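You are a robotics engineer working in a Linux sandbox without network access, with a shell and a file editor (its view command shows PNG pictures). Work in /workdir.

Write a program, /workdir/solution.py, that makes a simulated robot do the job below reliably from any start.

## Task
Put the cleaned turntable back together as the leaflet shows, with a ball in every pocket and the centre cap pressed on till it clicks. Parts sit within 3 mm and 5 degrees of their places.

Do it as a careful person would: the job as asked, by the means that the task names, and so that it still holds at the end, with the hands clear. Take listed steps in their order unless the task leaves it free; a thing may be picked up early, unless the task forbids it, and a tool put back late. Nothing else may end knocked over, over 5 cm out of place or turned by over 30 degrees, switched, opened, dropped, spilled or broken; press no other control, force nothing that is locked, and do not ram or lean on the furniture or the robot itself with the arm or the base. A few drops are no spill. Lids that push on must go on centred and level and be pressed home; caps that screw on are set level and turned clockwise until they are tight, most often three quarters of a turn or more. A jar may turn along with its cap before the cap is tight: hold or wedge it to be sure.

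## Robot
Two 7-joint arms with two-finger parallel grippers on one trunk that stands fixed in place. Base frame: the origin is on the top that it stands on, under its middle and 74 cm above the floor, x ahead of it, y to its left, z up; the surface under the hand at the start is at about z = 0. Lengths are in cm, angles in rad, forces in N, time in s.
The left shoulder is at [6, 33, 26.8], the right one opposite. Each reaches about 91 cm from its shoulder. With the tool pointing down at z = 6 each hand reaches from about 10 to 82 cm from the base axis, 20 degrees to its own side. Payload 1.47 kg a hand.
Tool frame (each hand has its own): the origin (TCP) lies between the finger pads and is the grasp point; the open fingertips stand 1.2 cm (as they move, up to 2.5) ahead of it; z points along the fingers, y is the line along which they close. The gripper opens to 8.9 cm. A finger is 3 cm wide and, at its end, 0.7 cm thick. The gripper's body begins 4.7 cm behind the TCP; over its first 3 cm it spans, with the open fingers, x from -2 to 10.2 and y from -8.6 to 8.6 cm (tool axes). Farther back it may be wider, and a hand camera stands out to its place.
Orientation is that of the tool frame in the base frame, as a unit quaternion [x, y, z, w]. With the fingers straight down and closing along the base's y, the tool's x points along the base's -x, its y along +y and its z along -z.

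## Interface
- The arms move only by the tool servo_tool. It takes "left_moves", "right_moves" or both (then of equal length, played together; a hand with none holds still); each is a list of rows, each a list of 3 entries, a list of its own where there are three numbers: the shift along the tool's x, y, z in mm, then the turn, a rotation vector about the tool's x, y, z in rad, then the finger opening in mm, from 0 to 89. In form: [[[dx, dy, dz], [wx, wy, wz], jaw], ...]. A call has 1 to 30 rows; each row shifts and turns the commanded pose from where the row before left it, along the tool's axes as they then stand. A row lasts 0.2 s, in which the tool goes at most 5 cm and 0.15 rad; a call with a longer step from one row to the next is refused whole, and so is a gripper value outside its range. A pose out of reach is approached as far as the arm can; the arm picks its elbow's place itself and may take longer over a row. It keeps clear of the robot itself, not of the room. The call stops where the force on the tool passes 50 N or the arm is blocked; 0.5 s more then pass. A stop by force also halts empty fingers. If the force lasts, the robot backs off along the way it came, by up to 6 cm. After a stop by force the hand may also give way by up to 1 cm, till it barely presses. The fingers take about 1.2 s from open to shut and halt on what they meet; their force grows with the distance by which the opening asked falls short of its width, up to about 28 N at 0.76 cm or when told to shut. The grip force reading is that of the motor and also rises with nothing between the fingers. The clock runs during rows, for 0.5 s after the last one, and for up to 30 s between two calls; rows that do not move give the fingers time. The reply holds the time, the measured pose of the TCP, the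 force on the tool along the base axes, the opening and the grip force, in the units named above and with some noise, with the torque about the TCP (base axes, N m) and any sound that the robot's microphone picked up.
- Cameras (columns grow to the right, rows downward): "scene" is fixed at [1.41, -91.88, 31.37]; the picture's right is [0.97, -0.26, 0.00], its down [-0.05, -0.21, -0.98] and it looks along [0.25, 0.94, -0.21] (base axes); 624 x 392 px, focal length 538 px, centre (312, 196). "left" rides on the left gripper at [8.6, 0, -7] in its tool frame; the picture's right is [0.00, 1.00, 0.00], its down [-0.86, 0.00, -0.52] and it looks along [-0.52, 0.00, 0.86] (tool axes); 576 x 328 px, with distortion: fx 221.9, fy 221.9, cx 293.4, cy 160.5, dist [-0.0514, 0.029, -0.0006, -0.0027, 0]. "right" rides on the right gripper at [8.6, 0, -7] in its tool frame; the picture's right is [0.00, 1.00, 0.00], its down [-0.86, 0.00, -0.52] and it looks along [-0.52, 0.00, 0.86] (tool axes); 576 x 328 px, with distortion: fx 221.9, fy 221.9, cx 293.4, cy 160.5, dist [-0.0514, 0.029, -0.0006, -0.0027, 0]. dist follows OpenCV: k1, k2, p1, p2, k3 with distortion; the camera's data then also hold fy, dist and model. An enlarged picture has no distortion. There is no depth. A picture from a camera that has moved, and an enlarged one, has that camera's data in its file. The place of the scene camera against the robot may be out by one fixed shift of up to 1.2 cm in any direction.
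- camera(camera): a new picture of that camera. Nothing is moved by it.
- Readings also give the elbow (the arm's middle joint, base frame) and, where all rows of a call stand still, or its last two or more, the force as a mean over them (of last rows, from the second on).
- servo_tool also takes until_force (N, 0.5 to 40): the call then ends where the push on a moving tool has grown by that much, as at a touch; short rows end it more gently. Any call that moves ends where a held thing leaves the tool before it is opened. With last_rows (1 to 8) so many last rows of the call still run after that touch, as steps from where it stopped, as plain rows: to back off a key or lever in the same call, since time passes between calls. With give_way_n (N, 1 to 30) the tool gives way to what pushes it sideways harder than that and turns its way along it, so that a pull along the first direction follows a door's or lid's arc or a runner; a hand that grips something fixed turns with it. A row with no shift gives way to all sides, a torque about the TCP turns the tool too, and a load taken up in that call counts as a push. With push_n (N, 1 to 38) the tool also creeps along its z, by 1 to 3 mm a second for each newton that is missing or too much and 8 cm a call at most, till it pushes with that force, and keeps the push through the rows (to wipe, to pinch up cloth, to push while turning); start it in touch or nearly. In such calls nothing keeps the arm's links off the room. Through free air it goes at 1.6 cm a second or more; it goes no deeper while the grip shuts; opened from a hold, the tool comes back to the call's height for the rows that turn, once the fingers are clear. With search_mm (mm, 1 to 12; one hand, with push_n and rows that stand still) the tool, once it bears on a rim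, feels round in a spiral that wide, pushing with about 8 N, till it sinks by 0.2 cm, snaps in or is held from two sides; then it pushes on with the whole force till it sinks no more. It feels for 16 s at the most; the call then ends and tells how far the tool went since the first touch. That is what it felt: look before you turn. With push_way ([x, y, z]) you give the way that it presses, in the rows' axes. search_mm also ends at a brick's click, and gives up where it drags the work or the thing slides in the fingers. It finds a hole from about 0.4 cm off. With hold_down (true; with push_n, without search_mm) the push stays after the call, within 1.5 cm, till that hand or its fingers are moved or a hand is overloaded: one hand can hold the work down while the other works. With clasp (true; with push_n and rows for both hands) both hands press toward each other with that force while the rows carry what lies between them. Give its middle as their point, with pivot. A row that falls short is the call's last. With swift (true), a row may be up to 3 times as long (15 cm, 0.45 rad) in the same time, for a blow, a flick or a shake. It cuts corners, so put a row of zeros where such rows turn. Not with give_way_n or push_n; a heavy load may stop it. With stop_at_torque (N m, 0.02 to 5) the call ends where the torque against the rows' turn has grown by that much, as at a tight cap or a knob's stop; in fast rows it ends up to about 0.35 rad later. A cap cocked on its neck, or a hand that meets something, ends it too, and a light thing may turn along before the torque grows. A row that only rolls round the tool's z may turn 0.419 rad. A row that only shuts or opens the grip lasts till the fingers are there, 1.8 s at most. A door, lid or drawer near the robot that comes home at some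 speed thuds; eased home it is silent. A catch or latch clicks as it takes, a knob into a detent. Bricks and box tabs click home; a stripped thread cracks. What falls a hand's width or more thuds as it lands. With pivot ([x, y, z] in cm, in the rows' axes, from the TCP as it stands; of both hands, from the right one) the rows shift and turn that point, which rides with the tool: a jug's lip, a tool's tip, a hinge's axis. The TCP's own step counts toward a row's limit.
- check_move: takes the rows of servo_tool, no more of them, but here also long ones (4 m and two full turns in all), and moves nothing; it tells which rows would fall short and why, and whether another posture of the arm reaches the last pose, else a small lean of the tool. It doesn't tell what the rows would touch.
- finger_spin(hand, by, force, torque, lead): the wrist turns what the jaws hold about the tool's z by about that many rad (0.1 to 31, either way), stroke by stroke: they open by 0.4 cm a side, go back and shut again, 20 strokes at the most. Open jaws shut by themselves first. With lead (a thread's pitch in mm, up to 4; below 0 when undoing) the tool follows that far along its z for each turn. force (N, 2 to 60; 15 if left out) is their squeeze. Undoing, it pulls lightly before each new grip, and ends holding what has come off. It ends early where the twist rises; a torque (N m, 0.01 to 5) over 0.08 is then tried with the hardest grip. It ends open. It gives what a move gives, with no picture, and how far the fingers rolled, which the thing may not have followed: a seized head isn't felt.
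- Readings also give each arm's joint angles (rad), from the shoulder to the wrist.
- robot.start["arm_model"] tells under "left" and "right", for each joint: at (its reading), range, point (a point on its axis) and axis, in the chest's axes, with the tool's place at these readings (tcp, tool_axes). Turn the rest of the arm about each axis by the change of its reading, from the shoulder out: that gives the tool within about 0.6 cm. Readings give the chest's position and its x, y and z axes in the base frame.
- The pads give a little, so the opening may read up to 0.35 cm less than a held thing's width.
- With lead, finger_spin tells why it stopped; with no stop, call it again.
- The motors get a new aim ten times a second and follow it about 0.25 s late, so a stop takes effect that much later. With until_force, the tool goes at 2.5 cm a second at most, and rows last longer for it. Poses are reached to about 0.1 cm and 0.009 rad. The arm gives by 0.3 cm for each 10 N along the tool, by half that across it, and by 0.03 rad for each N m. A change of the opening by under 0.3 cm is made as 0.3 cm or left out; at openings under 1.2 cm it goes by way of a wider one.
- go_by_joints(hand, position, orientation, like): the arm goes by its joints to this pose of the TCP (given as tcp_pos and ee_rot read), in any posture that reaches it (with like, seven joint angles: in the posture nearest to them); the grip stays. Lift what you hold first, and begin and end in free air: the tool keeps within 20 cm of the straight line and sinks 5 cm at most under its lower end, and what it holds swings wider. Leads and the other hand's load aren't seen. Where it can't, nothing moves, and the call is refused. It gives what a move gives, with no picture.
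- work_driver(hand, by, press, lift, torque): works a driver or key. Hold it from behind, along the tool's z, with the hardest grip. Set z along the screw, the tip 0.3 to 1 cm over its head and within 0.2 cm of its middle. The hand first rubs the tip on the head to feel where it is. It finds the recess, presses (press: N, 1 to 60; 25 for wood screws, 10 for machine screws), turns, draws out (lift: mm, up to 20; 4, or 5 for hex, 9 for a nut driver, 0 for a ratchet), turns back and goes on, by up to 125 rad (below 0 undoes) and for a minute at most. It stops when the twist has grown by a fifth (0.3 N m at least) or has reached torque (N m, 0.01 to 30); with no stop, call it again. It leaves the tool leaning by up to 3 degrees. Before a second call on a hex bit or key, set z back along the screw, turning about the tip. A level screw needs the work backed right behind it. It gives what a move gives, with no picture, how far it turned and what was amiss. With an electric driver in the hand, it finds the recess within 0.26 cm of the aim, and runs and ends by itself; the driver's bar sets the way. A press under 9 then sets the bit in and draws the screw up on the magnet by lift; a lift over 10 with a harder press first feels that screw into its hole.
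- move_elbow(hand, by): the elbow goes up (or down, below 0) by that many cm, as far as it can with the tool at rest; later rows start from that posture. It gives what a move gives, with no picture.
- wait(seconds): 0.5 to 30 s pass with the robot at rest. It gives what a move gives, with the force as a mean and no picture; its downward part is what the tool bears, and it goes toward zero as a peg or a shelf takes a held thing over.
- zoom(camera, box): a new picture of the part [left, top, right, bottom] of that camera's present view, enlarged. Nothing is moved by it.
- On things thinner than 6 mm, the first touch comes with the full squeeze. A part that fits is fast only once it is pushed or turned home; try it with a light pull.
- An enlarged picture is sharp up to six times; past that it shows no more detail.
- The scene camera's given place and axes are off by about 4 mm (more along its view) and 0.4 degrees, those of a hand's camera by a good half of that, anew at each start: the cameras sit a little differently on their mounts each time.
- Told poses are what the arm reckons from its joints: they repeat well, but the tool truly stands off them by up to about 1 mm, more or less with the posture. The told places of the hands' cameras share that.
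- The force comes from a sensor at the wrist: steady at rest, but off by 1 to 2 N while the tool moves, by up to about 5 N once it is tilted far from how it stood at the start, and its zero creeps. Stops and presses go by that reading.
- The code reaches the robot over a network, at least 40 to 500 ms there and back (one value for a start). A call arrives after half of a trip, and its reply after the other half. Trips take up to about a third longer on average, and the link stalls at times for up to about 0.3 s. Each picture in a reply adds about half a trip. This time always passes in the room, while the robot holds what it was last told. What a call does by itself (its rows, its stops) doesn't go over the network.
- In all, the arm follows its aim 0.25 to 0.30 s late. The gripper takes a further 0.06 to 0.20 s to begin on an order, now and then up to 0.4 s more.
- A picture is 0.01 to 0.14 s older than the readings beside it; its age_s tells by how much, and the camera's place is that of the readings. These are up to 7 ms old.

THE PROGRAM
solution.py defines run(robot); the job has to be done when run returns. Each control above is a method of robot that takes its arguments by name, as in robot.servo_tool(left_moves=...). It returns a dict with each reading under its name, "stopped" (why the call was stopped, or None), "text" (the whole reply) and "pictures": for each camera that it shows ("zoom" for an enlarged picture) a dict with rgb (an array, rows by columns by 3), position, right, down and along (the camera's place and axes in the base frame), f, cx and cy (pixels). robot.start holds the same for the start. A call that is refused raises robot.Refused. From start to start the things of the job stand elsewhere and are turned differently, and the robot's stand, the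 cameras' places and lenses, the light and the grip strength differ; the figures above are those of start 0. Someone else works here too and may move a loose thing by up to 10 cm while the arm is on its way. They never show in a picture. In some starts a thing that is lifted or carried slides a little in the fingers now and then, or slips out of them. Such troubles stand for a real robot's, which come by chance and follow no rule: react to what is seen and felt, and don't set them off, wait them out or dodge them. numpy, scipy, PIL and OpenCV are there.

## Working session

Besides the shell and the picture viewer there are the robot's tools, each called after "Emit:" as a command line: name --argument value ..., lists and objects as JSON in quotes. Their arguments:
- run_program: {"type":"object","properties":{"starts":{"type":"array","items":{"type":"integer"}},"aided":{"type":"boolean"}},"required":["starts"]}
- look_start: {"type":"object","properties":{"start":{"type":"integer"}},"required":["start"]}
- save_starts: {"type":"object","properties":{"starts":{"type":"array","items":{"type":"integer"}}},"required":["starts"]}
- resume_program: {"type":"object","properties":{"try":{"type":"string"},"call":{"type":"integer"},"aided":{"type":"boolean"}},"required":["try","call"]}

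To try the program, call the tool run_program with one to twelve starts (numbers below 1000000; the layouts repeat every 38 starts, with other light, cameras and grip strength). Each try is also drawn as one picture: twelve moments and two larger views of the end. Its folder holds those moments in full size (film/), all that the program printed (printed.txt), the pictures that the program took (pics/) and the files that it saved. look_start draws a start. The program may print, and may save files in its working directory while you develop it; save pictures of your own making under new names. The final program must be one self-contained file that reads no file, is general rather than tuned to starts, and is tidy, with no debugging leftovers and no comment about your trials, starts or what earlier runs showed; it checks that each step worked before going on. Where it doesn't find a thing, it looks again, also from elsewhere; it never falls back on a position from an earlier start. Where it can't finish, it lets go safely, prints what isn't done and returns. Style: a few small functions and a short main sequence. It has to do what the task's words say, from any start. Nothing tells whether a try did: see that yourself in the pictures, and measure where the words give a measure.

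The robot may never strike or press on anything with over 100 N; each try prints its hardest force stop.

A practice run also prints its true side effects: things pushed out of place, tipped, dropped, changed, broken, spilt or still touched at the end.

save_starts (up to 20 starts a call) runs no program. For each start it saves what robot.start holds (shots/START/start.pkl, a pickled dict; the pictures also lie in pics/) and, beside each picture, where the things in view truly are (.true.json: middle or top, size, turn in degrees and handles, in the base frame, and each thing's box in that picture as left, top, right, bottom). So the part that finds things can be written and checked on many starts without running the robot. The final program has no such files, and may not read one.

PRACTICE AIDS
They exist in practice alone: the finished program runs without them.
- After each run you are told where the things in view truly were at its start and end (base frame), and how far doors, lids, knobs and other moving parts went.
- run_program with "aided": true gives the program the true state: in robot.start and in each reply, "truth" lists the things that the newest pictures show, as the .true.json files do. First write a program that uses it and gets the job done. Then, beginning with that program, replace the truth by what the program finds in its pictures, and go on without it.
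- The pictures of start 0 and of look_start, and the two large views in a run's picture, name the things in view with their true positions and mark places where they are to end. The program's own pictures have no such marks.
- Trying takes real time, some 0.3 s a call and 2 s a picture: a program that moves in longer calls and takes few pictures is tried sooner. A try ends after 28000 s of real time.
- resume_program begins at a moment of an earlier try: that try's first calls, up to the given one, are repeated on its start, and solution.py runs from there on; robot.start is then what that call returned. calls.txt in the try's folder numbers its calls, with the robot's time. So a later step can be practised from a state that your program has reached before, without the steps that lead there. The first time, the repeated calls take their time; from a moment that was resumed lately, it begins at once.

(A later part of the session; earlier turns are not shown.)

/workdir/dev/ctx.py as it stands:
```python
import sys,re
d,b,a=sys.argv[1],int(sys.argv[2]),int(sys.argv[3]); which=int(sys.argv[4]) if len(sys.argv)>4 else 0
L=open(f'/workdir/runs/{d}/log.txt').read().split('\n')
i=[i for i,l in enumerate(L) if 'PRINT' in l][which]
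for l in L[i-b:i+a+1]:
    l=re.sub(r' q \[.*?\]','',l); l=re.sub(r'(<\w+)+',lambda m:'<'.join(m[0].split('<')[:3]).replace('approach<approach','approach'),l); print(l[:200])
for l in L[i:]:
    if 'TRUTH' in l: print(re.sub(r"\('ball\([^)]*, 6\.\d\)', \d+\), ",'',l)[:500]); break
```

Emit:
run_program --starts '[107,108,111,112,113,142,114,115,116,118,120,123]' --aided true

```text
start 107: the program ran to its end; ended at 769 s after 420 calls; force stops 0; side effects: none; picture: runs/040_start107/film.png
truly, at the start (base frame, cm): brass bush middle [22.8, 9.9, 1.9], turned 71.0 degrees; ball cage middle [24.7, -5.2, 0.7], turned 16.0 degrees; steel ball middle [50.6, 15.0, 0.8], turned -62.0 degrees; steel ball middle [50.8, -5.2, 0.8], turned -77.0 degrees; steel ball middle [49.8, 5.4, 0.8], turned -78.0 degrees; steel ball middle [58.9, -13.7, 0.8], turned -54.0 degrees; steel ball middle [56.5, -9.5, 0.8], turned -64.0 degrees; steel ball middle [33.0, 6.2, 0.8], turned -148.0 degrees; top race middle [40.6, 32.3, 0.9], turned -87.0 degrees; turntable platter middle [30.5, 53.5, 1.5], turned 37.0 degrees; centre cap middle [17.9, 8.5, 0.6], turned -112.0 degrees; turntable foot middle [33.6, 17.0, 5.3], turned -90.0 degrees; ball holder middle [42.1, -8.5, 0.7], turned -90.0 degrees; leaflet middle [63.5, 17.0, 13.3], turned -90.0 degrees
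truly, at the end (base frame, cm): brass bush middle [33.6, 17.0, 7.9], turned 91.0 degrees; ball cage middle [33.7, 17.0, 6.8], turned 45.0 degrees; steel ball middle [30.7, 19.9, 6.8], turned 53.0 degrees; steel ball middle [36.6, 20.0, 6.8], turned -25.0 degrees; steel ball middle [36.7, 14.0, 6.8], turned 24.0 degrees; steel ball middle [33.6, 21.1, 6.8], turned -149.0 degrees; steel ball middle [30.6, 14.0, 6.8], turned 170.0 degrees; top race middle [33.7, 16.9, 8.5], turned -125.0 degrees; turntable platter middle [33.6, 16.9, 9.4], turned 38.0 degrees; centre cap middle [33.6, 17.0, 10.4], turned -82.0 degrees; sugar rose middle [26.4, 83.3, 2.7], turned -90.0 degrees; cake candle middle [31.6, 83.3, 5.0], turned -90.0 degrees; sugar rose middle [26.4, 88.5, 2.7], turned -90.0 degrees; cake candle middle [31.6, 88.5, 5.0], turned -90.0 degrees; heart topper middle [36.8, 83.3, 5.4], turned -90.0 degrees; decoration block middle [31.6, 88.5, 1.5], turned -90.0 degrees
The turntable is together, and its cap has clicked.

start 108: the program ran to its end; ended at 1497 s after 748 calls; force stops 0; side effects: none; picture: runs/040_start108/film.png
truly, at the start (base frame, cm): brass bush middle [23.4, -10.7, 1.9], turned 14.0 degrees; ball cage middle [23.5, -21.2, 0.7], turned -178.0 degrees; steel ball middle [16.0, 0.9, 0.8], turned 89.0 degrees; steel ball middle [18.0, -3.7, 0.8], turned -39.0 degrees; steel ball middle [47.8, -17.1, 0.8], turned 88.0 degrees; steel ball middle [31.1, 1.4, 0.8], turned -41.0 degrees; steel ball middle [36.4, -1.7, 0.8], turned 82.0 degrees; steel ball middle [22.5, -6.9, 0.8], turned 174.0 degrees; steel ball middle [41.1, -29.2, 0.8], turned 50.0 degrees; top race middle [30.6, 30.3, 0.9], turned -132.0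 degrees; turntable platter middle [39.3, 50.6, 1.5], turned -93.0 degrees; centre cap middle [12.2, 16.6, 0.6], turned 29.0 degrees; leaflet middle [56.2, 9.4, 13.3], turned -94.0 degrees; turntable foot middle [28.6, 12.0, 5.3], turned -90.0 degrees; ball holder middle [37.1, -13.5, 0.7], turned -90.0 degrees
truly, at the end (base frame, cm): brass bush middle [28.6, 12.0, 7.9], turned 45.0 degrees; ball cage middle [28.6, 12.1, 6.8], turned -151.0 degrees; steel ball middle [16.0, 0.9, 0.8], turned 89.0 degrees; steel ball middle [18.0, -3.7, 0.8], turned -39.0 degrees; steel ball middle [24.8, 10.0, 6.8], turned 113.0 degrees; steel ball middle [27.4, 8.1, 6.8], turned -73.0 degrees; steel ball middle [22.0, -13.0, 0.8], turned 40.0 degrees; steel ball middle [30.6, 8.3, 6.8], turned 104.0 degrees; steel ball middle [24.5, 13.3, 6.8], turned -135.0 degrees; steel ball middle [32.7, 11.0, 6.8], turned 79.0 degrees; top race middle [30.6, 30.3, 0.9], turned -132.0 degrees; turntable platter middle [39.3, 50.6, 1.5], turned -93.0 degrees; centre cap middle [12.2, 16.6, 0.6], turned 29.0 degrees; sugar rose middle [21.4, 78.3, 2.7], turned -90.0 degrees; cake candle middle [26.6, 78.3, 5.0], turned -90.0 degrees; sugar rose middle [21.4, 83.5, 2.7], turned -90.0 degrees
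Once more, as the fingers did not close on the cage.
Once more, as the fingers do not get down round the ball.
Once more, as the ball does not go into its pocket.
Once more, as the turntable is not where it was seen.
Once more, as the turntable is not where it was seen.
Once more, as no more pockets are filled than before.
Once more, as the right arm was stopped on its way.
Once more, as the ball does not go into its pocket.
Once more, as the ball does not go into its pocket.
Once more, as the ball does not go into its pocket.
Once more, as the ball does not go into its pocket.
Once more, as the ball does not go into its pocket.
Stopped, as the ball does not go into its pocket. Not mounted: ball, top race, platter, centre cap

start 111: the program ran to its end; ended at 775 s after 427 calls; force stops 0; side effects: none; picture: runs/040_start111/film.png
truly, at the start (base frame, cm): brass bush middle [43.9, 6.2, 1.9], turned 116.0 degrees; ball cage middle [28.1, -25.8, 0.7], turned 164.0 degrees; steel ball middle [57.6, -23.7, 0.8], turned 11.0 degrees; steel ball middle [34.3, -9.2, 0.8], turned 159.0 degrees; steel ball middle [42.1, -10.1, 0.8], turned -72.0 degrees; steel ball middle [48.2, 1.9, 0.8], turned 126.0 degrees; steel ball middle [54.1, -25.6, 0.8], turned -10.0 degrees; steel ball middle [47.6, -4.2, 0.8], turned -98.0 degrees; steel ball middle [37.0, -41.0, 0.8], turned -130.0 degrees; top race middle [43.3, 19.6, 0.9], turned -90.0 degrees; turntable platter middle [27.5, 41.2, 1.5], turned -133.0 degrees; ball holder middle [42.1, -23.5, 0.7], turned -90.0 degrees; turntable foot middle [33.6, 2.0, 5.3], turned -90.0 degrees; leaflet middle [62.4, 1.0, 13.3], turned -93.0 degrees
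truly, at the end (base frame, cm): ball cage middle [33.7, 2.1, 6.7], turned -164.0 degrees; steel ball middle [32.4, 6.1, 6.8], turned 41.0 degrees; steel ball middle [34.9, -2.0, 6.8], turned -72.0 degrees; steel ball middle [31.6, -1.6, 6.8], turned -52.0 degrees; top race middle [33.6, 2.1, 8.5], turned -114.0 degrees; turntable platter middle [33.6, 2.1, 9.4], turned -104.0 degrees; centre cap middle [33.6, 2.0, 10.4], turned -57.0 degrees; sugar rose middle [26.4, 73.5, 2.7], turned -90.0 degrees; sugar rose middle [26.4, 68.3, 2.7], turned -90.0 degrees; cake candle middle [31.6, 73.5, 5.0], turned -90.0 degrees; cake candle middle [31.6, 68.3, 5.0], turned -90.0 degrees; sugar rose middle [31.6, 78.7, 2.7], turned -90.0 degrees; heart topper middle [36.8, 68.3, 5.4], turned -90.0 degrees; chocolate brownie middle [30.6, -75.0, 1.1], turned -96.0 degrees; decoration block middle [31.6, 73.5, 1.5], turned -90.0 degrees; cake candle middle [36.8, 73.5, 5.0], turned -90.0 degrees
Once more, as the fingers did not close on the top race.
The turntable is together, and its cap has clicked.

start 112: the program ran to its end; ended at 802 s after 438 calls; force stops 0; side effects: none; picture: runs/040_start112/film.png
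truly, at the start (base frame, cm): brass bush middle [49.7, 12.3, 1.9], turned 137.0 degrees; ball cage middle [18.6, -9.1, 0.7], turned 49.0 degrees; steel ball middle [43.5, 5.7, 0.8], turned 68.0 degrees; steel ball middle [14.3, 17.2, 0.8], turned -165.0 degrees; steel ball middle [26.9, 3.6, 0.8], turned 57.0 degrees; steel ball middle [33.7, 5.3, 0.8], turned 29.0 degrees; steel ball middle [36.5, -24.5, 0.8], turned -159.0 degrees; steel ball middle [43.8, 14.6, 0.8], turned 4.0 degrees; steel ball middle [39.7, 3.9, 0.8], turned -177.0 degrees; steel ball middle [47.0, -19.9, 0.8], turned 136.0 degrees; top race middle [45.3, 34.4, 0.9], turned -83.0 degrees; turntable platter middle [28.7, 55.7, 1.5], turned 150.0 degrees; centre cap middle [28.3, 35.6, 0.6], turned -35.0 degrees; ball holder middle [42.1, -8.5, 0.7], turned -90.0 degrees; turntable foot middle [33.6, 17.0, 5.3], turned -90.0 degrees; leaflet middle [63.1, 18.4, 13.3], turned -91.0 degrees
truly, at the end (base frame, cm): brass bush middle [33.6, 17.0, 7.9], turned -168.0 degrees; ball cage middle [33.7, 16.9, 6.7], turned 91.0 degrees; steel ball middle [36.6, 14.1, 6.8], turned 91.0 degrees; steel ball middle [29.4, 16.8, 6.8], turned -138.0 degrees; steel ball middle [36.5, 20.0, 6.8], turned 160.0 degrees; steel ball middle [33.5, 21.1, 6.8], turned 32.0 degrees; steel ball middle [30.5, 19.9, 6.8], turned -40.0 degrees; steel ball middle [37.9, 17.1, 6.8], turned 2.0 degrees; steel ball middle [33.7, 12.7, 6.8], turned -150.0 degrees; steel ball middle [30.7, 13.9, 6.8], turned 104.0 degrees; top race middle [33.7, 17.0, 8.5], turned -117.0 degrees; turntable platter middle [33.6, 16.9, 9.4], turned 91.0 degrees; centre cap middle [33.6, 17.0, 10.4], turned -80.0 degrees; sugar rose middle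 [26.4, 83.3, 2.7], turned -90.0 degrees; cake candle middle [31.6, 83.3, 5.0], turned -90.0 degrees; sugar rose middle [26.4, 88.5, 2.7], turned -90.0 degrees
Once more, as the top race has slipped.
The turntable is together, and its cap has clicked.

start 113: the program ran to its end; ended at 715 s after 398 calls; force stops 0; side effects: none; picture: runs/040_start113/film.png
truly, at the start (base frame, cm): brass bush middle [18.1, -18.2, 1.9], turned -70.0 degrees; ball cage middle [18.8, -48.3, 0.7], turned 98.0 degrees; steel ball middle [48.5, -52.3, 0.8], turned -71.0 degrees; steel ball middle [48.0, -39.6, 0.8], turned -120.0 degrees; steel ball middle [50.7, -58.7, 0.8], turned -123.0 degrees; steel ball middle [47.0, -66.8, 0.8], turned 176.0 degrees; steel ball middle [20.4, -31.1, 0.8], turned -9.0 degrees; steel ball middle [54.2, -47.8, 0.8], turned 172.0 degrees; steel ball middle [33.3, -61.8, 0.8], turned -123.0 degrees; top race middle [44.0, -3.2, 0.9], turned -103.0 degrees; turntable platter middle [22.1, 4.8, 1.5], turned 35.0 degrees; centre cap middle [44.5, -21.5, 0.6], turned 161.0 degrees; ball holder middle [39.6, -46.4, 0.7], turned -83.0 degrees; leaflet middle [63.5, -23.0, 13.3], turned -90.0 degrees; turntable foot middle [33.6, -23.0, 5.3], turned -90.0 degrees
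truly, at the end (base frame, cm): ball cage middle [33.7, -23.0, 6.8], turned 173.0 degrees; top race middle [33.6, -23.0, 8.5], turned -121.0 degrees; turntable platter middle [33.6, -23.0, 9.4], turned 63.0 degrees; centre cap middle [33.6, -23.0, 10.4], turned 164.0 degrees; sugar rose middle [31.6, 53.7, 2.7], turned -90.0 degrees; sugar rose middle [26.4, 48.5, 2.7], turned -90.0 degrees; cake candle middle [31.6, 48.5, 5.0], turned -90.0 degrees
The turntable is together, and its cap has clicked.

start 142: the program ran to its end; ended at 813 s after 426 calls; force stops 0; side effects: none; picture: runs/040_start142/film.png
truly, at the start (base frame, cm): brass bush middle [23.3, 3.4, 1.9], turned -41.0 degrees; ball cage middle [18.5, -7.3, 0.7], turned -77.0 degrees; steel ball middle [10.8, 14.5, 0.8], turned 60.0 degrees; steel ball middle [36.6, 13.4, 0.8], turned -83.0 degrees; steel ball middle [18.6, -24.1, 0.8], turned -39.0 degrees; steel ball middle [34.9, 7.5, 0.8], turned 137.0 degrees; steel ball middle [19.6, -17.2, 0.8], turned 148.0 degrees; steel ball middle [28.4, 4.4, 0.8], turned 149.0 degrees; steel ball middle [34.7, 2.3, 0.8], turned 119.0 degrees; steel ball middle [26.9, -20.6, 0.8], turned -106.0 degrees; top race middle [27.2, 33.5, 0.9], turned -98.0 degrees; turntable platter middle [23.4, 57.5, 1.5], turned -84.0 degrees; centre cap middle [2.8, 12.1, 0.6], turned -33.0 degrees; leaflet middle [51.6, 11.7, 13.3], turned -89.0 degrees; ball holder middle [32.1, -8.5, 0.7], turned -90.0 degrees; turntable foot middle [23.6, 17.0, 5.3], turned -90.0 degrees
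truly, at the end (base frame, cm): brass bush middle [23.6, 17.0, 7.9], turned -23.0 degrees; ball cage middle [23.6, 17.0, 6.7], turned -47.0 degrees; steel ball middle [20.8, 20.1, 6.8], turned -146.0 degrees; steel ball middle [27.9, 16.8, 6.8], turned -37.0 degrees; steel ball middle [26.5, 14.0, 6.8], turned -175.0 degrees; steel ball middle [26.7, 19.8, 6.8], turned -107.0 degrees; steel ball middle [20.6, 14.0, 6.8], turned 81.0 degrees; top race middle [23.6, 17.1, 8.5], turned -142.0 degrees; turntable platter middle [23.5, 17.0, 9.4], turned -55.0 degrees; centre cap middle [23.6, 17.0, 10.5], turned -46.0 degrees; cake candle middle [21.6, 83.3, 5.0], turned -90.0 degrees; sugar rose middle [16.4, 83.3, 2.7], turned -90.0 degrees; heart topper middle [26.8, 83.3, 5.4], turned -90.0 degrees; cake candle middle [21.6, 88.5, 5.0], turned -90.0 degrees; sugar rose middle [16.4, 88.5, 2.7], turned -90.0 degrees; cake candle middle [26.8, 88.5, 5.0], turned -90.0 degrees
The turntable is together, and its cap has clicked.

start 114: the program ran to its end; ended at 957 s after 454 calls; force stops 0; side effects: none; picture: runs/040_start114/film.png
truly, at the start (base frame, cm): brass bush middle [13.5, -14.4, 1.9], turned -151.0 degrees; ball cage middle [25.7, -36.4, 0.7], turned 119.0 degrees; steel ball middle [36.5, -23.6, 0.8], turned -98.0 degrees; steel ball middle [50.2, -31.0, 0.8], turned -175.0 degrees; steel ball middle [45.8, -20.2, 0.8], turned 18.0 degrees; steel ball middle [49.2, -6.8, 0.8], turned 15.0 degrees; steel ball middle [49.1, -25.2, 0.8], turned 95.0 degrees; steel ball middle [32.8, -25.4, 0.8], turned -85.0 degrees; steel ball middle [48.7, -16.3, 0.8], turned -133.0 degrees; steel ball middle [20.5, -9.4, 0.8], turned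 110.0 degrees; top race middle [43.7, 5.3, 0.9], turned -107.0 degrees; turntable platter middle [22.9, 10.5, 1.5], turned 14.0 degrees; centre cap middle [19.0, -19.9, 0.6], turned 165.0 degrees; turntable foot middle [33.6, -13.0, 5.3], turned -90.0 degrees; ball holder middle [42.1, -38.5, 0.7], turned -90.0 degrees; leaflet middle [63.5, -13.0, 13.3], turned -90.0 degrees
truly, at the end (base frame, cm): ball cage middle [33.7, -13.0, 6.7], turned 161.0 degrees; steel ball middle [29.8, -14.8, 6.8], turned -14.0 degrees; steel ball middle [35.4, -16.8, 6.8], turned -2.0 degrees; steel ball middle [32.2, -16.9, 6.8], turned 114.0 degrees; top race middle [33.6, -13.1, 8.5], turned -125.0 degrees; turntable platter middle [33.6, -13.0, 9.4], turned 7.0 degrees; centre cap middle [33.6, -13.0, 10.4], turned 176.0 degrees; sugar rose middle [26.4, 58.5, 2.7], turned -90.0 degrees; sugar rose middle [31.6, 63.7, 2.7], turned -90.0 degrees; cake candle middle [31.6, 58.5, 5.0], turned -90.0 degrees; sugar rose middle [26.4, 53.3, 2.7], turned -90.0 degrees; cake candle middle [36.8, 63.7, 5.0], turned -90.0 degrees; cake candle middle [31.6, 53.3, 5.0], turned -90.0 degrees; decoration block middle [31.6, 58.5, 1.5], turned -90.0 degrees; cake candle middle [36.8, 58.5, 5.0], turned -90.0 degrees; heart topper middle [36.8, 53.3, 5.4], turned -90.0 degrees
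Once more, as the top race has slipped.
Once more, as the centre cap does not go on.
The turntable is together, and its cap has clicked.

start 115: the program ran to its end; ended at 675 s after 370 calls; force stops 0; side effects: none; picture: runs/040_start115/film.png
truly, at the start (base frame, cm): brass bush middle [35.7, 17.7, 1.9], turned 47.0 degrees; ball cage middle [24.5, -34.1, 0.7], turned 145.0 degrees; steel ball middle [51.5, -27.0, 0.8], turned -44.0 degrees; steel ball middle [40.2, 8.2, 0.8], turned 8.0 degrees; steel ball middle [22.9, -4.0, 0.8], turned 115.0 degrees; steel ball middle [50.5, -5.4, 0.8], turned -166.0 degrees; steel ball middle [22.7, -23.3, 0.8], turned 5.0 degrees; steel ball middle [42.7, -44.8, 0.8], turned -90.0 degrees; steel ball middle [48.4, -11.9, 0.8], turned -123.0 degrees; top race middle [23.1, 14.6, 0.9], turned -24.0 degrees; turntable platter middle [35.5, 35.3, 1.5], turned -6.0 degrees; centre cap middle [30.5, -18.1, 0.6], turned 58.0 degrees; turntable foot middle [33.6, -3.0, 5.3], turned -90.0 degrees; ball holder middle [42.1, -28.5, 0.7], turned -90.0 degrees; leaflet middle [63.5, -3.0, 13.3], turned -90.0 degrees
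truly, at the end (base frame, cm): brass bush middle [33.6, -3.0, 7.9], turned 21.0 degrees; ball cage middle [33.7, -2.9, 6.7], turned -165.0 degrees; steel ball middle [35.6, 0.7, 6.8], turned 18.0 degrees; top race middle [33.6, -2.9, 8.5], turned -47.0 degrees; turntable platter middle [33.6, -3.0, 9.4], turned -6.0 degrees; centre cap middle [33.6, -3.0, 10.4], turned 118.0 degrees; sugar rose middle [26.4, 68.5, 2.7], turned -90.0 degrees; sugar rose middle [26.4, 63.3, 2.7], turned -90.0 degrees; cake candle middle [31.6, 68.5, 5.0], turned -90.0 degrees; sugar rose middle [31.6, 73.7, 2.7], turned -90.0 degrees; cake candle middle [31.6, 63.3, 5.0], turned -90.0 degrees; chocolate brownie middle [30.6, -80.0, 1.1], turned -96.0 degrees; cake candle middle [36.8, 73.7, 5.0], turned -90.0 degrees; heart topper middle [36.8, 63.3, 5.4], turned -90.0 degrees; decoration block middle [31.6, 68.5, 1.5], turned -90.0 degrees; cake candle middle [36.8, 68.5, 5.0], turned -90.0 degrees
The turntable is together, and its cap has clicked.

start 116: the program ran to its end; ended at 999 s after 453 calls; force stops 1, the hardest at 64 N; side effects: none; picture: runs/040_start116/film.png
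truly, at the start (base frame, cm): brass bush middle [40.1, 19.2, 1.9], turned -141.0 degrees; ball cage middle [19.6, -20.7, 0.7], turned 179.0 degrees; steel ball middle [52.8, -26.1, 0.8], turned -116.0 degrees; steel ball middle [41.5, 1.1, 0.8], turned -93.0 degrees; steel ball middle [59.3, -16.5, 0.8], turned 28.0 degrees; steel ball middle [41.5, -26.8, 0.8], turned 66.0 degrees; steel ball middle [10.8, 6.6, 0.8], turned -133.0 degrees; steel ball middle [38.8, 6.6, 0.8], turned 22.0 degrees; steel ball middle [45.8, -15.8, 0.8], turned 6.0 degrees; steel ball middle [58.3, -20.4, 0.8], turned 160.0 degrees; top race middle [37.0, 27.8, 0.9], turned -95.0 degrees; turntable platter middle [32.6, 49.4, 1.5], turned 16.0 degrees; centre cap middle [27.6, -9.4, 0.6], turned 85.0 degrees; ball holder middle [37.1, -13.5, 0.7], turned -90.0 degrees; turntable foot middle [28.6, 12.0, 5.3], turned -90.0 degrees; leaflet middle [57.4, 12.2, 13.3], turned -88.0 degrees
truly, at the end (base frame, cm): brass bush middle [28.6, 12.0, 7.9], turned -164.0 degrees; ball cage middle [28.7, 12.0, 6.8], turned -149.0 degrees; steel ball middle [32.2, 14.1, 6.8], turned -96.0 degrees; steel ball middle [30.7, 8.4, 6.8], turned -23.0 degrees; steel ball middle [25.0, 9.9, 6.8], turned 10.0 degrees; steel ball middle [26.4, 15.7, 6.8], turned -81.0 degrees; steel ball middle [32.6, 11.0, 6.8], turned 29.0 degrees; steel ball middle [27.6, 7.8, 6.8], turned 69.0 degrees; top race middle [28.6, 12.1, 8.5], turned -115.0 degrees; turntable platter middle [28.5, 12.0, 9.4], turned -29.0 degrees; centre cap middle [28.6, 12.0, 10.4], turned 99.0 degrees; sugar rose middle [21.4, 78.3, 2.7], turned -90.0 degrees; cake candle middle [26.6, 78.3, 5.0], turned -90.0 degrees; sugar rose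 middle [21.4, 83.5, 2.7], turned -90.0 degrees; cake candle middle [26.6, 83.5, 5.0], turned -90.0 degrees; heart topper middle [31.8, 78.3, 5.4], turned -90.0 degrees
Once more, as the right arm was stopped on its way.
The turntable is together, and its cap has clicked.

start 118: the program ran to its end; ended at 795 s after 428 calls; force stops 0; side effects: none; picture: runs/040_start118/film.png
truly, at the start (base frame, cm): brass bush middle [35.4, 6.7, 1.9], turned -75.0 degrees; ball cage middle [16.3, -0.6, 0.7], turned -78.0 degrees; steel ball middle [46.6, -23.2, 0.8], turned 115.0 degrees; steel ball middle [57.3, -10.3, 0.8], turned -163.0 degrees; steel ball middle [46.8, 7.3, 0.8], turned -122.0 degrees; steel ball middle [20.1, -12.8, 0.8], turned -116.0 degrees; steel ball middle [50.7, -9.1, 0.8], turned 119.0 degrees; steel ball middle [52.9, -15.2, 0.8], turned 136.0 degrees; steel ball middle [20.2, 12.8, 0.8], turned -66.0 degrees; steel ball middle [23.3, -16.5, 0.8], turned -27.0 degrees; top race middle [44.6, 31.5, 0.9], turned -90.0 degrees; turntable platter middle [23.3, 53.3, 1.5], turned 123.0 degrees; centre cap middle [51.2, 42.9, 0.6], turned 123.0 degrees; ball holder middle [42.1, -8.5, 0.7], turned -90.0 degrees; turntable foot middle [33.6, 17.0, 5.3], turned -90.0 degrees; leaflet middle [63.5, 17.0, 13.3], turned -90.0 degrees
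truly, at the end (base frame, cm): brass bush middle [33.6, 17.0, 7.9], turned -64.0 degrees; ball cage middle [33.7, 17.0, 6.7], turned -35.0 degrees; steel ball middle [37.2, 14.5, 6.8], turned -17.0 degrees; steel ball middle [34.5, 12.9, 6.8], turned -140.0 degrees; steel ball middle [30.2, 19.4, 6.8], turned -83.0 degrees; top race middle [33.6, 17.1, 8.5], turned -118.0 degrees; turntable platter middle [33.6, 17.0, 9.4], turned 95.0 degrees; centre cap middle [33.6, 17.0, 10.4], turned 80.0 degrees; sugar rose middle [26.4, 83.3, 2.7], turned -90.0 degrees; cake candle middle [31.6, 83.3, 5.0], turned -90.0 degrees; sugar rose middle [26.4, 88.5, 2.7], turned -90.0 degrees; cake candle middle [31.6, 88.5, 5.0], turned -90.0 degrees; heart topper middle [36.8, 83.3, 5.4], turned -90.0 degrees; decoration block middle [31.6, 88.5, 1.5], turned -90.0 degrees; cake candle middle [36.8, 88.5, 5.0], turned -90.0 degrees; chocolate brownie middle [30.6, -60.0, 1.1], turned -96.0 degrees
Once more, as the right arm was stopped on its way.
The turntable is together, and its cap has clicked.

start 120: the program ran to its end; ended at 682 s after 382 calls; force stops 0; side effects: none; picture: runs/040_start120/film.png
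truly, at the start (base frame, cm): ball cage middle [23.5, -52.1, 0.7], turned 8.0 degrees; steel ball middle [39.6, -33.6, 0.8], turned 11.0 degrees; steel ball middle [33.7, -42.8, 0.8], turned -43.0 degrees; steel ball middle [29.3, -36.3, 0.8], turned 88.0 degrees; steel ball middle [53.2, -48.2, 0.8], turned -87.0 degrees; steel ball middle [49.6, -27.7, 0.8], turned 137.0 degrees; steel ball middle [46.6, -20.1, 0.8], turned 16.0 degrees; steel ball middle [53.3, -56.1, 0.8], turned -75.0 degrees; top race middle [44.6, -8.5, 0.9], turned -90.0 degrees; turntable platter middle [21.0, 6.8, 1.5], turned 38.0 degrees; centre cap middle [49.5, 2.8, 0.6], turned -143.0 degrees; ball holder middle [42.1, -48.5, 0.7], turned -90.0 degrees; turntable foot middle [33.6, -23.0, 5.3], turned -90.0 degrees; leaflet middle [62.7, -22.2, 13.3], turned -88.0 degrees
truly, at the end (base frame, cm): ball cage middle [33.7, -23.0, 6.7], turned 75.0 degrees; steel ball middle [32.6, -27.1, 6.8], turned 36.0 degrees; steel ball middle [30.0, -25.1, 6.8], turned -18.0 degrees; top race middle [33.6, -23.0, 8.5], turned -102.0 degrees; turntable platter middle [33.6, -23.0, 9.4], turned 68.0 degrees; centre cap middle [33.6, -23.0, 10.4], turned -145.0 degrees; sugar rose middle [31.6, 53.7, 2.7], turned -90.0 degrees; sugar rose middle [26.4, 48.5, 2.7], turned -90.0 degrees; cake candle middle [31.6, 48.5, 5.0], turned -90.0 degrees
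The turntable is together, and its cap has clicked.

start 123: the program ran to its end; ended at 671 s after 391 calls; force stops 0; side effects: none; picture: runs/040_start123/film.png
truly, at the start (base frame, cm): brass bush middle [34.2, -6.1, 1.9], turned -129.0 degrees; ball cage middle [10.1, -16.9, 0.7], turned 84.0 degrees; steel ball middle [27.6, -8.9, 0.8], turned 100.0 degrees; steel ball middle [45.0, -1.9, 0.8], turned 149.0 degrees; steel ball middle [17.2, 9.0, 0.8], turned 75.0 degrees; steel ball middle [31.3, -31.0, 0.8], turned -178.0 degrees; steel ball middle [45.0, 3.8, 0.8], turned -34.0 degrees; steel ball middle [61.2, -19.4, 0.8], turned 77.0 degrees; steel ball middle [21.8, -25.8, 0.8], turned 10.0 degrees; steel ball middle [49.8, -8.4, 0.8], turned -101.0 degrees; top race middle [41.9, 22.2, 0.9], turned -93.0 degrees; turntable platter middle [42.0, 43.0, 1.5], turned 100.0 degrees; centre cap middle [11.7, 4.9, 0.6], turned -25.0 degrees; turntable foot middle [33.6, 7.0, 5.3], turned -90.0 degrees; ball holder middle [42.1, -18.5, 0.7], turned -90.0 degrees; leaflet middle [63.5, 7.0, 13.3], turned -90.0 degrees
truly, at the end (base frame, cm): steel ball middle [36.1, 3.6, 6.8], turned 168.0 degrees; steel ball middle [31.2, 10.4, 6.8], turned 140.0 degrees; steel ball middle [37.9, 6.2, 6.8], turned -7.0 degrees; top race middle [33.6, 7.0, 8.5], turned -119.0 degrees; turntable platter middle [33.6, 7.0, 9.4], turned 44.0 degrees; centre cap middle [33.6, 7.0, 10.4], turned -52.0 degrees; sugar rose middle [26.4, 73.3, 2.7], turned -90.0 degrees; sugar rose middle [26.4, 78.5, 2.7], turned -90.0 degrees; cake candle middle [31.6, 73.3, 5.0], turned -90.0 degrees; cake candle middle [31.6, 78.5, 5.0], turned -90.0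 degrees; heart topper middle [36.8, 73.3, 5.4], turned -90.0 degrees; chocolate brownie middle [30.6, -70.0, 1.1], turned -96.0 degrees; decoration block middle [31.6, 78.5, 1.5], turned -90.0 degrees; cake candle middle [36.8, 78.5, 5.0], turned -90.0 degrees; cake candle middle [36.8, 83.7, 5.0], turned -90.0 degrees
The turntable is together, and its cap has clicked.
```

```bash
cd /workdir/dev; python3 sumlog.py 040 | cut -c1-330; echo; for k in 0 1 2 3; do python3 ctx.py 040_start108 9 1 $k | grep -v " check " | cut -c1-260; echo; done
```

```text
040_start107 END 768.6 calls 420 pics chk0 press [(5, 14), (1, 7), (1, 7), (4, 26)] | search@11.93; search@12.7; pl[-0.3 -0.2  0.7]
040_start108 END 1496.7 calls 748 pic chk0 press [(9, 27)] | search@10.46; L99: the fingers did not close on the cage.; L206: the fingers do not get down round the ba; L247: the ball does not go into its pocket.; L279:MISS cage; L280: the turntable is not where it was seen.; L307:MISS cage; L308: the turntable is not where it wa
040_start111 END 775.2 calls 427 pics chk0 press [(6, 25), (1, 6), (1, 9), (3, 20)] | search@10.51; L297: the fingers did not close on the top rac; pl[-0.  -0.2  1.1]
040_start112 END 801.8 calls 438 pics chk0 press [(7, 14), (1, 8), (1, 9), (3, 18)] | 298:stopped in row 1 (left hand): the held thing left the tool ; L297: the top race has slipped.; pl[ 0.  -0.2  0.8]; search@13.41
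040_start113 END 715.4 calls 398 pics chk3 press [(7, 20), (1, 8), (1, 8), (4, 26)] | search@10.58; pl[-0.2 -0.1  0.9]
040_start114 END 956.7 calls 454 pics chk1 press [(7, 33), (1, 9), (1, 6), (2, 17)] | 282:stopped in row 7 (right hand): the held thing left the tool ; L288: the top race has slipped.; pl[ 0.2 -0.2  0.6]; search@13.68!; L393: the centre cap does not go on.
040_start115 END 675.2 calls 370 pics chk0 press [(5, 16), (1, 8), (1, 8), (4, 27)] | pl[ 0.2 -0.2  0.7]
040_start116 END 998.7 calls 453 pics chk1 press [(7, 26), (1, 7), (1, 8), (3, 21)] | search@10.56; 247:stopped in row 18 (right hand): the force on the tool passed its limit; L244: the right arm was stopped on its way.; SLID top race [-0.03 -0.05  0.04] t4; pl[ 0.2 -0.3  0.7]
040_start118 END 795.1 calls 428 pics chk0 press [(4, 16), (1, 6), (1, 8), (3, 19)] | L170: the right arm was stopped on its way.; pl[-0.1 -0.2  0.8]
040_start120 END 682.4 calls 382 pics chk5 press [(5, 29), (1, 8), (1, 7), (2, 14)] | L269:hover_ov 12.1/7.5; pl[ 0.  -0.2  0.8]
040_start123 END 671.1 calls 391 pics chk2 press [(6, 27), (1, 9), (1, 7), (3, 19)] | pl[-0.  -0.2  0.8]
040_start142 END 813.2 calls 426 pics chk6 press [(7, 28), (1, 7), (1, 7), (1, 9)] | pl[ 0.3 -0.3  1. ]

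85 t=177.3 l [23.63, -21.0, 9.03] F [-0.6, 0.2, 0.3] w 4.35 g 0.1 go<approach  
   WAY left cost 0.8 best 0.8 polar [0. 0. 0.] hover_over
86 zoom left pic 22 pick<put_on<mount
   SEE cage [ 23.38 -21.1    0.  ] off [-0.12 -0.1 ] dr=0.023 q=0.98 s=0.69 TRUE d=[ 0.12 -0.1 ] z=0.0 tilt=0 z0 0.0
87 t=178.3 l [23.39, -21.06, 8.04] F [-0.2, 0.3, 0.0] w 4.35 g 0.0 take<pick<put_on  
88 t=181.5 l [23.4, -21.12, 3.11] F [-0.2, 0.2, 0.0] w 4.35 g 0.0 feel<take<pick  
89 t=183.2 l [23.41, -21.08, 3.08] F [-0.3, 0.1, 0.0] w 0.0 g 14.6 set_jaw<take<pick  
90 t=184.7 l [23.41, -21.09, 3.07] F [-0.2, 0.1, 0.1] w 3.6 g 0.1 set_jaw<release<take  
91 t=185.7 l [23.33, -21.07, 4.62] F [0.0, 0.1, -0.1] w 3.6 g 0.1 shift<release<take  
   PRINT Once more, as the fingers did not close on the cage.
93 t=188.3 l [23.45, -21.03, 33.98] F [-0.6, 0.0, -0.4] w 3.6 g 0.0 rise<park<let_go  
   TRUTH [('ball(10.2, -0.3, 0.8)', 0), ('ball(16.0, 0.9, 0.8)', 0), ('ball(18.0, -3.7, 0.8)', 0), ('ball(22.5, -6.9, 0.8)', 0), ('ball(31.1, 1.4, 0.8)', 0), ('ball(36.4, -1.7, 0.8)', 0), ('ball(41.1, -29.2, 0.8)', 0), ('ball(47.8, -17.1, 0.8)', 0), ('bush(28.

   SEE cage [28.62 12.05  6.  ] off [ 0.1  -0.02] dr=0.028 q=1.00 s=0.71 TRUE d=[-0.02 -0.05] z=6.0 tilt=0 z0 6.0
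192 zoom right pic 40 count_balls<check_seat<mount
   POCKETS ......oo
195 t=397.7 r [47.26, -17.21, 8.87] F [-0.2, 0.1, -0.3] w 2.87 g 0.0 go<approach  
   WAY right cost 0.0 best 0.0 polar [-0.52  0.    0.  ] hover_over
196 zoom right pic 41 pick<put_ball<mount
   SEE ball [ 47.79 -17.01   0.  ] off [0.54 0.24] dr=0.002 q=0.84 s=0.57 TRUE d=[ 0.01 -0.09] z=0.0 tilt=0 z0 0.0
197 t=398.8 r [47.82, -16.98, 7.83] F [0.0, -0.2, -0.5] w 2.87 g 0.1 take<pick<put_ball  
198 t=402.1 r [47.81, -17.04, 3.23] F [-0.1, -0.1, -0.3] w 2.87 g 0.0 feel<take<pick stopped in row 13 (right hand): TOUCH 
   PRINT Once more, as the fingers do not get down round the ball.
200 t=404.9 r [47.8, -16.95, 33.98] F [-0.4, 0.3, -0.6] w 2.87 g 0.0 rise<park<let_go  
   TRUTH [('ball(10.2, -0.3, 0.8)', 0), ('ball(16.0, 0.9, 0.8)', 0), ('ball(18.0, -3.7, 0.8)', 0), ('ball(22.5, -6.9, 0.8)', 0), ('ball(31.1, 1.4, 0.8)', 0), ('ball(47.8, -17.1, 0.8)', 0), ('bush(28.6, 12.0, 7.9)', 0), ('cage(28.6, 12.0, 6.8)', 0), ('cap(12.2,

232 zoom right pic 52 pick<put_ball<mount
   SEE ball [ 47.8 -17.    0. ] off [0.3 0.5] dr=0.000 q=0.80 s=0.56 TRUE d=[-0.  -0.1] z=0.0 tilt=0 z0 0.0
233 t=477.3 r [47.82, -16.95, 7.75] F [0.3, -0.2, -0.2] w 3.16 g 0.1 take<pick<put_ball  
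234 t=480.5 r [47.8, -17.0, 2.83] F [0.2, -0.3, 0.3] w 3.16 g 0.1 feel<take<pick  
235 t=482.0 r [47.8, -17.0, 2.82] F [0.3, -0.3, 0.1] w 1.6 g 27.6 set_jaw<take<pick  
236 t=483.0 r [47.76, -17.02, 4.35] F [0.1, -0.1, -0.3] w 1.6 g 28.2 go<take<pick  
239 t=489.3 r [26.89, 8.1, 11.31] F [0.2, -1.0, -0.3] w 1.6 g 28.3 go<approach  
   WAY right cost 4.1 best 4.1 polar [0.07 0.   0.  ] put_ball
240 t=490.9 r [27.0, 8.19, 10.88] F [0.6, -0.6, 0.5] w 1.6 g 28.0 feel<put_ball<mount stopped in row 5 (right hand): TOUCH 
   PRINT Once more, as the ball does not go into its pocket.
243 t=497.7 r [34.02, -37.07, 4.93] F [0.1, -0.1, -0.1] w 1.6 g 27.4 go<approach  
   TRUTH [('ball(10.2, -0.3, 0.8)', 0), ('ball(16.0, 0.9, 0.8)', 0), ('ball(18.0, -3.7, 0.8)', 0), ('ball(22.5, -6.9, 0.8)', 0), ('ball(31.1, 1.4, 0.8)', 0), ('ball(34.1, -37.1, 0.8)', 7), ('bush(28.6, 12.0, 7.9)', 0), ('cage(28.6, 12.0, 6.8)', 0), ('cap(12.2,

269 camera right pic 59 survey
270 t=561.5 r [33.11, -15.09, 35.06] F [-0.3, -0.3, -0.6] w 8.87 g 0.0 travel<survey  
271 camera right pic 60 survey
   SURVEY [28.65 12.05  0.  ] [('platter', (39.25, 50.75)), ('cap', (12.25, 16.75)), ('ball', (33.5, -37.5)), ('ball', (31.5, 1.25)), ('ball', (22.25, -6.75)), ('ball', (17.75, -3.75)), ('ball', (15.7
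   TRUTH [('ball(10.2, -0.3, 0.8)', 0), ('ball(16.0, 0.9, 0.8)', 0), ('ball(18.0, -3.7, 0.8)', 0), ('ball(22.5, -6.9, 0.8)', 0), ('ball(30.1, 8.2, 6.8)', 4), ('ball(31.1, 1.4, 0.8)', 0), ('ball(32.5, 
274 t=568.2 r [30.0, 8.25, 18.06] F [-0.1, -0.4, 0.1] w 6.92 g 0.1 go<approach  
   WAY right cost 0.0 best 0.0 polar [0.84 0.   0.  ] inspect
275 zoom right pic 61 find_axis<count_balls<mount
   MISS cage [28.5  12.06  6.  ] off [-0.15  0.01] dr=0.041 q=0.47 s=0.23 TRUE d=[ 0.1  -0.06] z=6.0 tilt=0 z0 6.0
   PRINT Once more, as the turntable is not where it was seen.
277 t=570.4 r [30.11, 8.14, 34.02] F [0.5, 0.0, -0.2] w 6.92 g 0.1 rise<park<let_go  
   TRUTH [('ball(10.2, -0.3, 0.8)', 0), ('ball(16.0, 0.9, 0.8)', 0), ('ball(18.0, -3.7, 0.8)', 0), ('ball(22.5, -6.9, 0.8)', 0), ('ball(31.1, 1.4, 0.8)', 0), ('ball(34.1, -37.1, 0.8)', 7), ('bush(28.6, 12.0, 7.9)', 0), ('cage(28.6, 12.0, 6.8)', 0), ('cap(12.2,
```

```bash
cd /workdir/dev; grep -E "feel<put_ball|PRINT|MISS|POCKETS|feel<take" ../runs/040_start108/log.txt | sed -E 's/(<[a-z_]+){2,}//' | cut -c1-170 | head -70; ls ../runs/040_start108/*.jpg | grep -E "v0(4|5|6|7)" | xargs -n1 basename | tr '\n' ' '
```

```text
67 t=147.7 l [23.21, -10.68, 4.47] F [-0.3, 0.2, 0.1] w 3.2 g 0.0 feel  
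88 t=181.5 l [23.4, -21.12, 3.11] F [-0.2, 0.2, 0.0] w 4.35 g 0.0 feel  
   PRINT Once more, as the fingers did not close on the cage.
124 t=267.1 r [25.81, -13.64, 3.05] F [0.1, 0.2, -0.1] w 4.23 g 0.0 feel  
   POCKETS ........
160 t=349.5 r [41.05, -29.11, 2.84] F [-0.3, 0.1, -0.7] w 2.96 g 0.0 feel  
166 t=361.3 r [32.25, 10.35, 9.14] F [-0.1, -0.2, -0.6] w 1.6 g 27.2 feel  
   POCKETS .......o
179 t=376.6 r [36.34, -1.61, 2.7] F [0.1, 0.0, -0.2] w 2.96 g 0.1 feel  
185 t=386.2 r [30.1, 8.28, 9.06] F [-0.1, 0.3, 1.3] w 1.6 g 28.0 feel  
   POCKETS ......oo
198 t=402.1 r [47.81, -17.04, 3.23] F [-0.1, -0.1, -0.3] w 2.87 g 0.0 feel stopped in row 13 (right hand): TOUCH 
   PRINT Once more, as the fingers do not get down round the ball.
   POCKETS ......oo
234 t=480.5 r [47.8, -17.0, 2.83] F [0.2, -0.3, 0.3] w 3.16 g 0.1 feel  
240 t=490.9 r [27.0, 8.19, 10.88] F [0.6, -0.6, 0.5] w 1.6 g 28.0 feel stopped in row 5 (right hand): TOUCH 
   PRINT Once more, as the ball does not go into its pocket.
   MISS cage [28.5  12.06  6.  ] off [-0.15  0.01] dr=0.041 q=0.47 s=0.23 TRUE d=[ 0.1  -0.06] z=6.0 tilt=0 z0 6.0
   PRINT Once more, as the turntable is not where it was seen.
   MISS cage [28.59 12.17  6.  ] off [-0.06  0.12] dr=0.064 q=0.44 s=0.23 TRUE d=[ 0.01 -0.17] z=6.0 tilt=0 z0 6.0
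   PRINT Once more, as the turntable is not where it was seen.
   POCKETS ......oo
342 t=718.2 r [34.19, -36.98, 2.77] F [0.1, -0.2, -0.2] w 2.99 g 0.1 feel  
349 t=731.5 r [24.81, 10.14, 9.08] F [0.0, -0.4, -0.5] w 1.6 g 27.8 feel  
   POCKETS ....o.oo
369 t=762.3 l [30.9, 1.33, 2.82] F [0.1, 0.0, 0.0] w 2.92 g 0.0 feel  
375 t=771.3 l [26.74, 8.18, 9.1] F [0.0, 0.0, 0.0] w 1.6 g 27.8 feel  
   POCKETS o....ooo
388 t=786.1 l [22.44, -6.84, 2.78] F [0.0, 0.1, 0.0] w 2.87 g 0.1 feel  
394 t=795.6 l [24.64, 13.7, 9.1] F [0.1, 0.1, 0.4] w 1.6 g 28.3 feel  
   POCKETS ....oooo
   PRINT Once more, as no more pockets are filled than before.
   POCKETS ..oooooo
442 t=891.9 r [10.26, -0.17, 2.93] F [0.2, -0.4, -0.6] w 2.96 g 0.0 feel  
   PRINT Once more, as the right arm was stopped on its way.
   POCKETS ....oooo
489 t=983.0 r [45.55, -1.22, 2.71] F [-0.1, -0.5, -0.2] w 2.99 g 0.0 feel  
495 t=990.7 r [32.55, 10.68, 10.79] F [-0.4, -1.0, -0.5] w 1.56 g 27.7 feel stopped in row 4 (right hand): TOUCH 
   PRINT Once more, as the ball does not go into its pocket.
   POCKETS ....oooo
537 t=1077.5 r [21.96, -12.96, 2.75] F [0.2, -0.4, -0.1] w 2.96 g 0.0 feel  
543 t=1086.1 r [32.51, 10.89, 10.82] F [0.3, -0.7, -0.6] w 1.6 g 27.8 feel stopped in row 5 (right hand): TOUCH 
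   PRINT Once more, as the ball does not go into its pocket.
   POCKETS ....oooo
586 t=1175.1 r [21.89, -12.98, 2.7] F [0.2, -0.7, 0.0] w 3.04 g 0.1 feel  
592 t=1183.9 r [32.64, 10.91, 10.78] F [0.8, 0.0, 0.3] w 1.6 g 28.0 feel stopped in row 5 (right hand): TOUCH 
   PRINT Once more, as the ball does not go into its pocket.
   POCKETS .o..oooo
634 t=1274.6 r [21.97, -13.0, 2.8] F [0.3, -0.5, -0.4] w 3.04 g 0.0 feel  
640 t=1283.3 r [32.7, 10.96, 10.79] F [0.9, -0.4, 1.0] w 1.6 g 27.5 feel stopped in row 6 (right hand): TOUCH 
   PRINT Once more, as the ball does not go into its pocket.
   POCKETS .o..oooo
683 t=1371.5 r [22.02, -12.94, 2.71] F [0.3, -0.6, 0.0] w 3.16 g 0.0 feel  
689 t=1380.2 r [32.66, 11.03, 10.77] F [1.2, -0.5, 0.9] w 1.6 g 28.0 feel stopped in row 5 (right hand): TOUCH 
   PRINT Once more, as the ball does not go into its pocket.
   POCKETS .o..oooo
731 t=1467.9 r [22.04, -12.91, 2.75] F [0.9, -0.4, 0.2] w 3.16 g 0.1 feel  
737 t=1476.6 r [32.95, 10.87, 10.73] F [1.5, -0.2, 0.9] w 1.6 g 28.1 feel stopped in row 6 (right hand): TOUCH 
   PRINT Stopped, as the ball does not go into its pocket. Not mounted: ball, top race, platter, centre cap
v040_pockets.jpg v041_ball.jpg v050_cage.jpg v051_pockets.jpg v052_ball.jpg v061_cage.jpg v070_cage.jpg v079_cage.jpg 
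```

View /workdir/runs/040_start108/film.png

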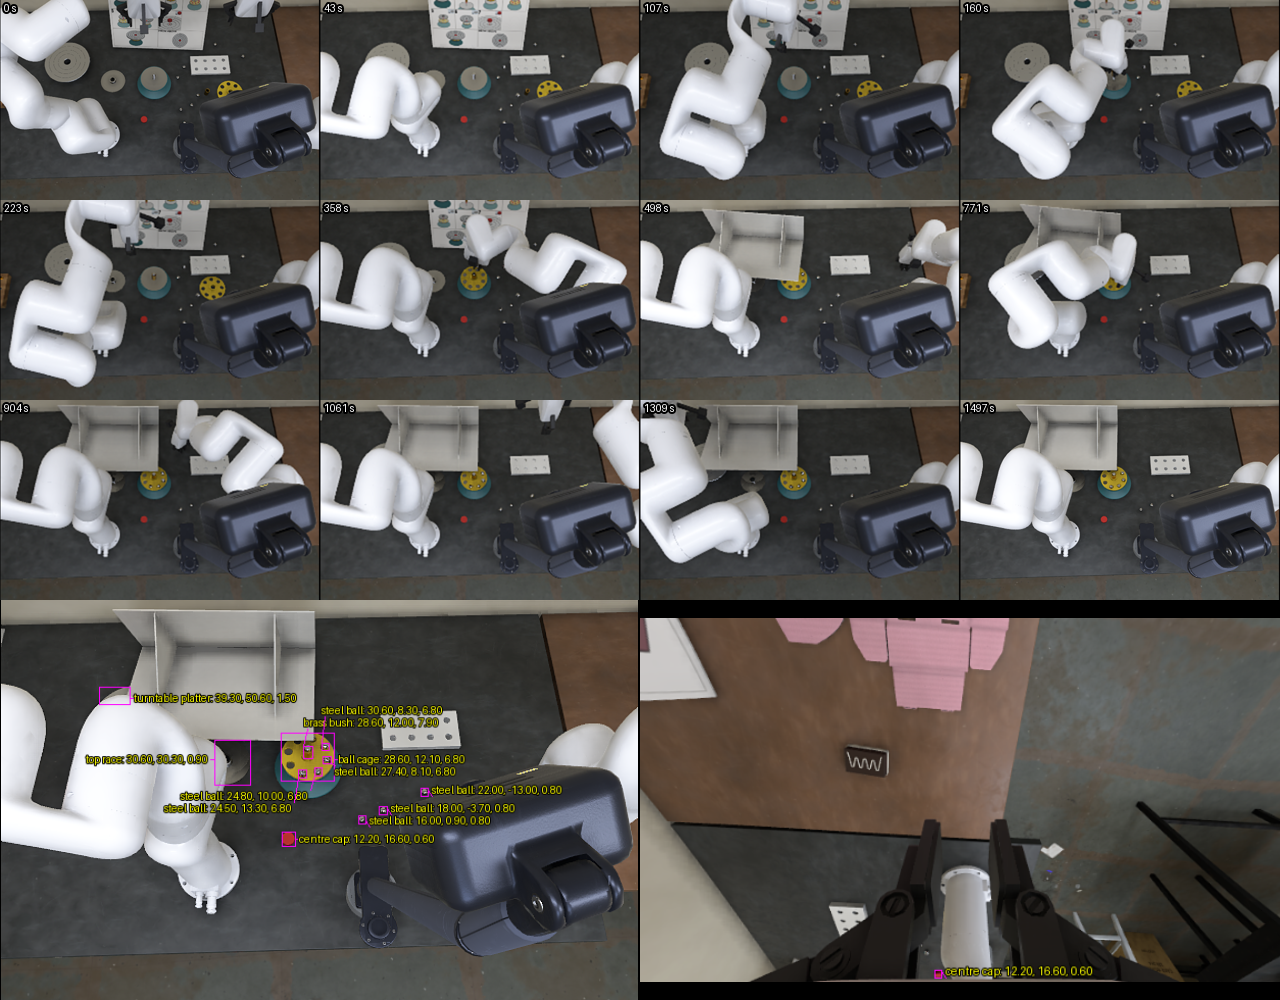

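```bash
cd /workdir; awk '$1+0>=186 && $1+0<=243' runs/040_start108/log.txt | grep -E "^[0-9]+ t=" | sed -E 's/<(approach<)+/</; s/(<[a-z_]+)(<[a-z_]+)+/\1/' | cut -c1-120; ls runs/040_start108/pics | grep png | sed -n '41,56p' | tr '\n' ' '
```

```text
186 t=387.2 r [30.1, 8.29, 9.05] F [-0.2, -0.3, 2.7] w 2.36 g 0.0 set_jaw<release  
187 t=388.3 r [30.06, 8.23, 10.47] F [-0.3, 0.3, -0.3] w 2.4 g 0.1 shift<release  
190 t=391.2 r [29.75, 8.29, 17.98] F [-0.2, -0.2, -0.6] w 7.0 g 0.1 go<inspect  
195 t=397.7 r [47.26, -17.21, 8.87] F [-0.2, 0.1, -0.3] w 2.87 g 0.0 go<hover_over  
197 t=398.8 r [47.82, -16.98, 7.83] F [0.0, -0.2, -0.5] w 2.87 g 0.1 take<pick  
198 t=402.1 r [47.81, -17.04, 3.23] F [-0.1, -0.1, -0.3] w 2.87 g 0.0 feel<take stopped in row 13 (right hand): TOUCH 
200 t=404.9 r [47.8, -16.95, 33.98] F [-0.4, 0.3, -0.6] w 2.87 g 0.0 rise<park  
202 t=410.4 r [8.85, -74.69, 34.2] F [0.0, -0.1, -0.3] w 2.87 g 0.2 park<let_go  
203 t=416.2 l [41.02, 50.01, 35.06] F [-0.3, -0.1, 0.1] w 8.87 g 0.0 travel<survey  
205 t=422.3 l [41.02, 50.0, 35.02] F [-0.2, -0.1, 0.1] w 8.87 g 0.0 travel<survey  
207 t=425.9 l [40.98, 17.0, 34.97] F [-0.3, -0.1, 0.1] w 8.87 g 0.0 travel<survey  
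209 t=432.1 l [40.99, 17.02, 35.01] F [-0.3, -0.1, -0.1] w 8.87 g 0.0 travel<survey  
212 t=433.7 l [40.98, 17.02, 35.01] F [-0.2, -0.1, -0.1] w 8.87 g 0.0 rise<park  
214 t=439.8 l [8.94, 74.91, 34.1] F [-0.2, -0.2, 0.2] w 8.87 g 0.0 park<make_way  
215 t=440.9 l [9.02, 74.87, 33.97] F [-0.1, -0.1, 0.1] w 8.87 g 0.0 settle_posture<park  
216 t=447.0 r [40.96, -49.89, 34.98] F [0.0, 0.2, -0.2] w 8.87 g 0.0 travel<survey  
218 t=453.0 r [40.95, -49.9, 35.0] F [-0.2, 0.1, -0.2] w 8.87 g 0.1 travel<survey  
220 t=456.6 r [41.01, -16.9, 34.98] F [-0.1, -0.1, -0.4] w 8.87 g 0.1 travel<survey  
222 t=462.6 r [41.02, -16.92, 35.0] F [-0.1, -0.1, -0.4] w 8.87 g 0.1 travel<survey  
226 t=470.3 r [30.45, 8.75, 18.02] F [0.1, 0.1, -0.1] w 7.16 g 0.1 go<inspect  
231 t=476.3 r [47.51, -17.42, 8.71] F [0.0, -0.2, -0.5] w 3.16 g 0.0 go<hover_over  
233 t=477.3 r [47.82, -16.95, 7.75] F [0.3, -0.2, -0.2] w 3.16 g 0.1 take<pick  
234 t=480.5 r [47.8, -17.0, 2.83] F [0.2, -0.3, 0.3] w 3.16 g 0.1 feel<take  
235 t=482.0 r [47.8, -17.0, 2.82] F [0.3, -0.3, 0.1] w 1.6 g 27.6 set_jaw<take  
236 t=483.0 r [47.76, -17.02, 4.35] F [0.1, -0.1, -0.3] w 1.6 g 28.2 go<take  
239 t=489.3 r [26.89, 8.1, 11.31] F [0.2, -1.0, -0.3] w 1.6 g 28.3 go<put_ball  
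240 t=490.9 r [27.0, 8.19, 10.88] F [0.6, -0.6, 0.5] w 1.6 g 28.0 feel<put_ball stopped in row 5 (right hand): TOUCH 
243 t=497.7 r [34.02, -37.07, 4.93] F [0.1, -0.1, -0.1] w 1.6 g 27.4 go<set_down  
211_zoom.png 226_zoom.png 227_zoom.png 231_zoom.png 240_left.png 243_left.png 245_left.png 247_left.png 255_right.png 257_right.png 259_right.png 261_right.png 265_zoom.png 266_zoom.png 271_zoom.png 293_left.png 
```

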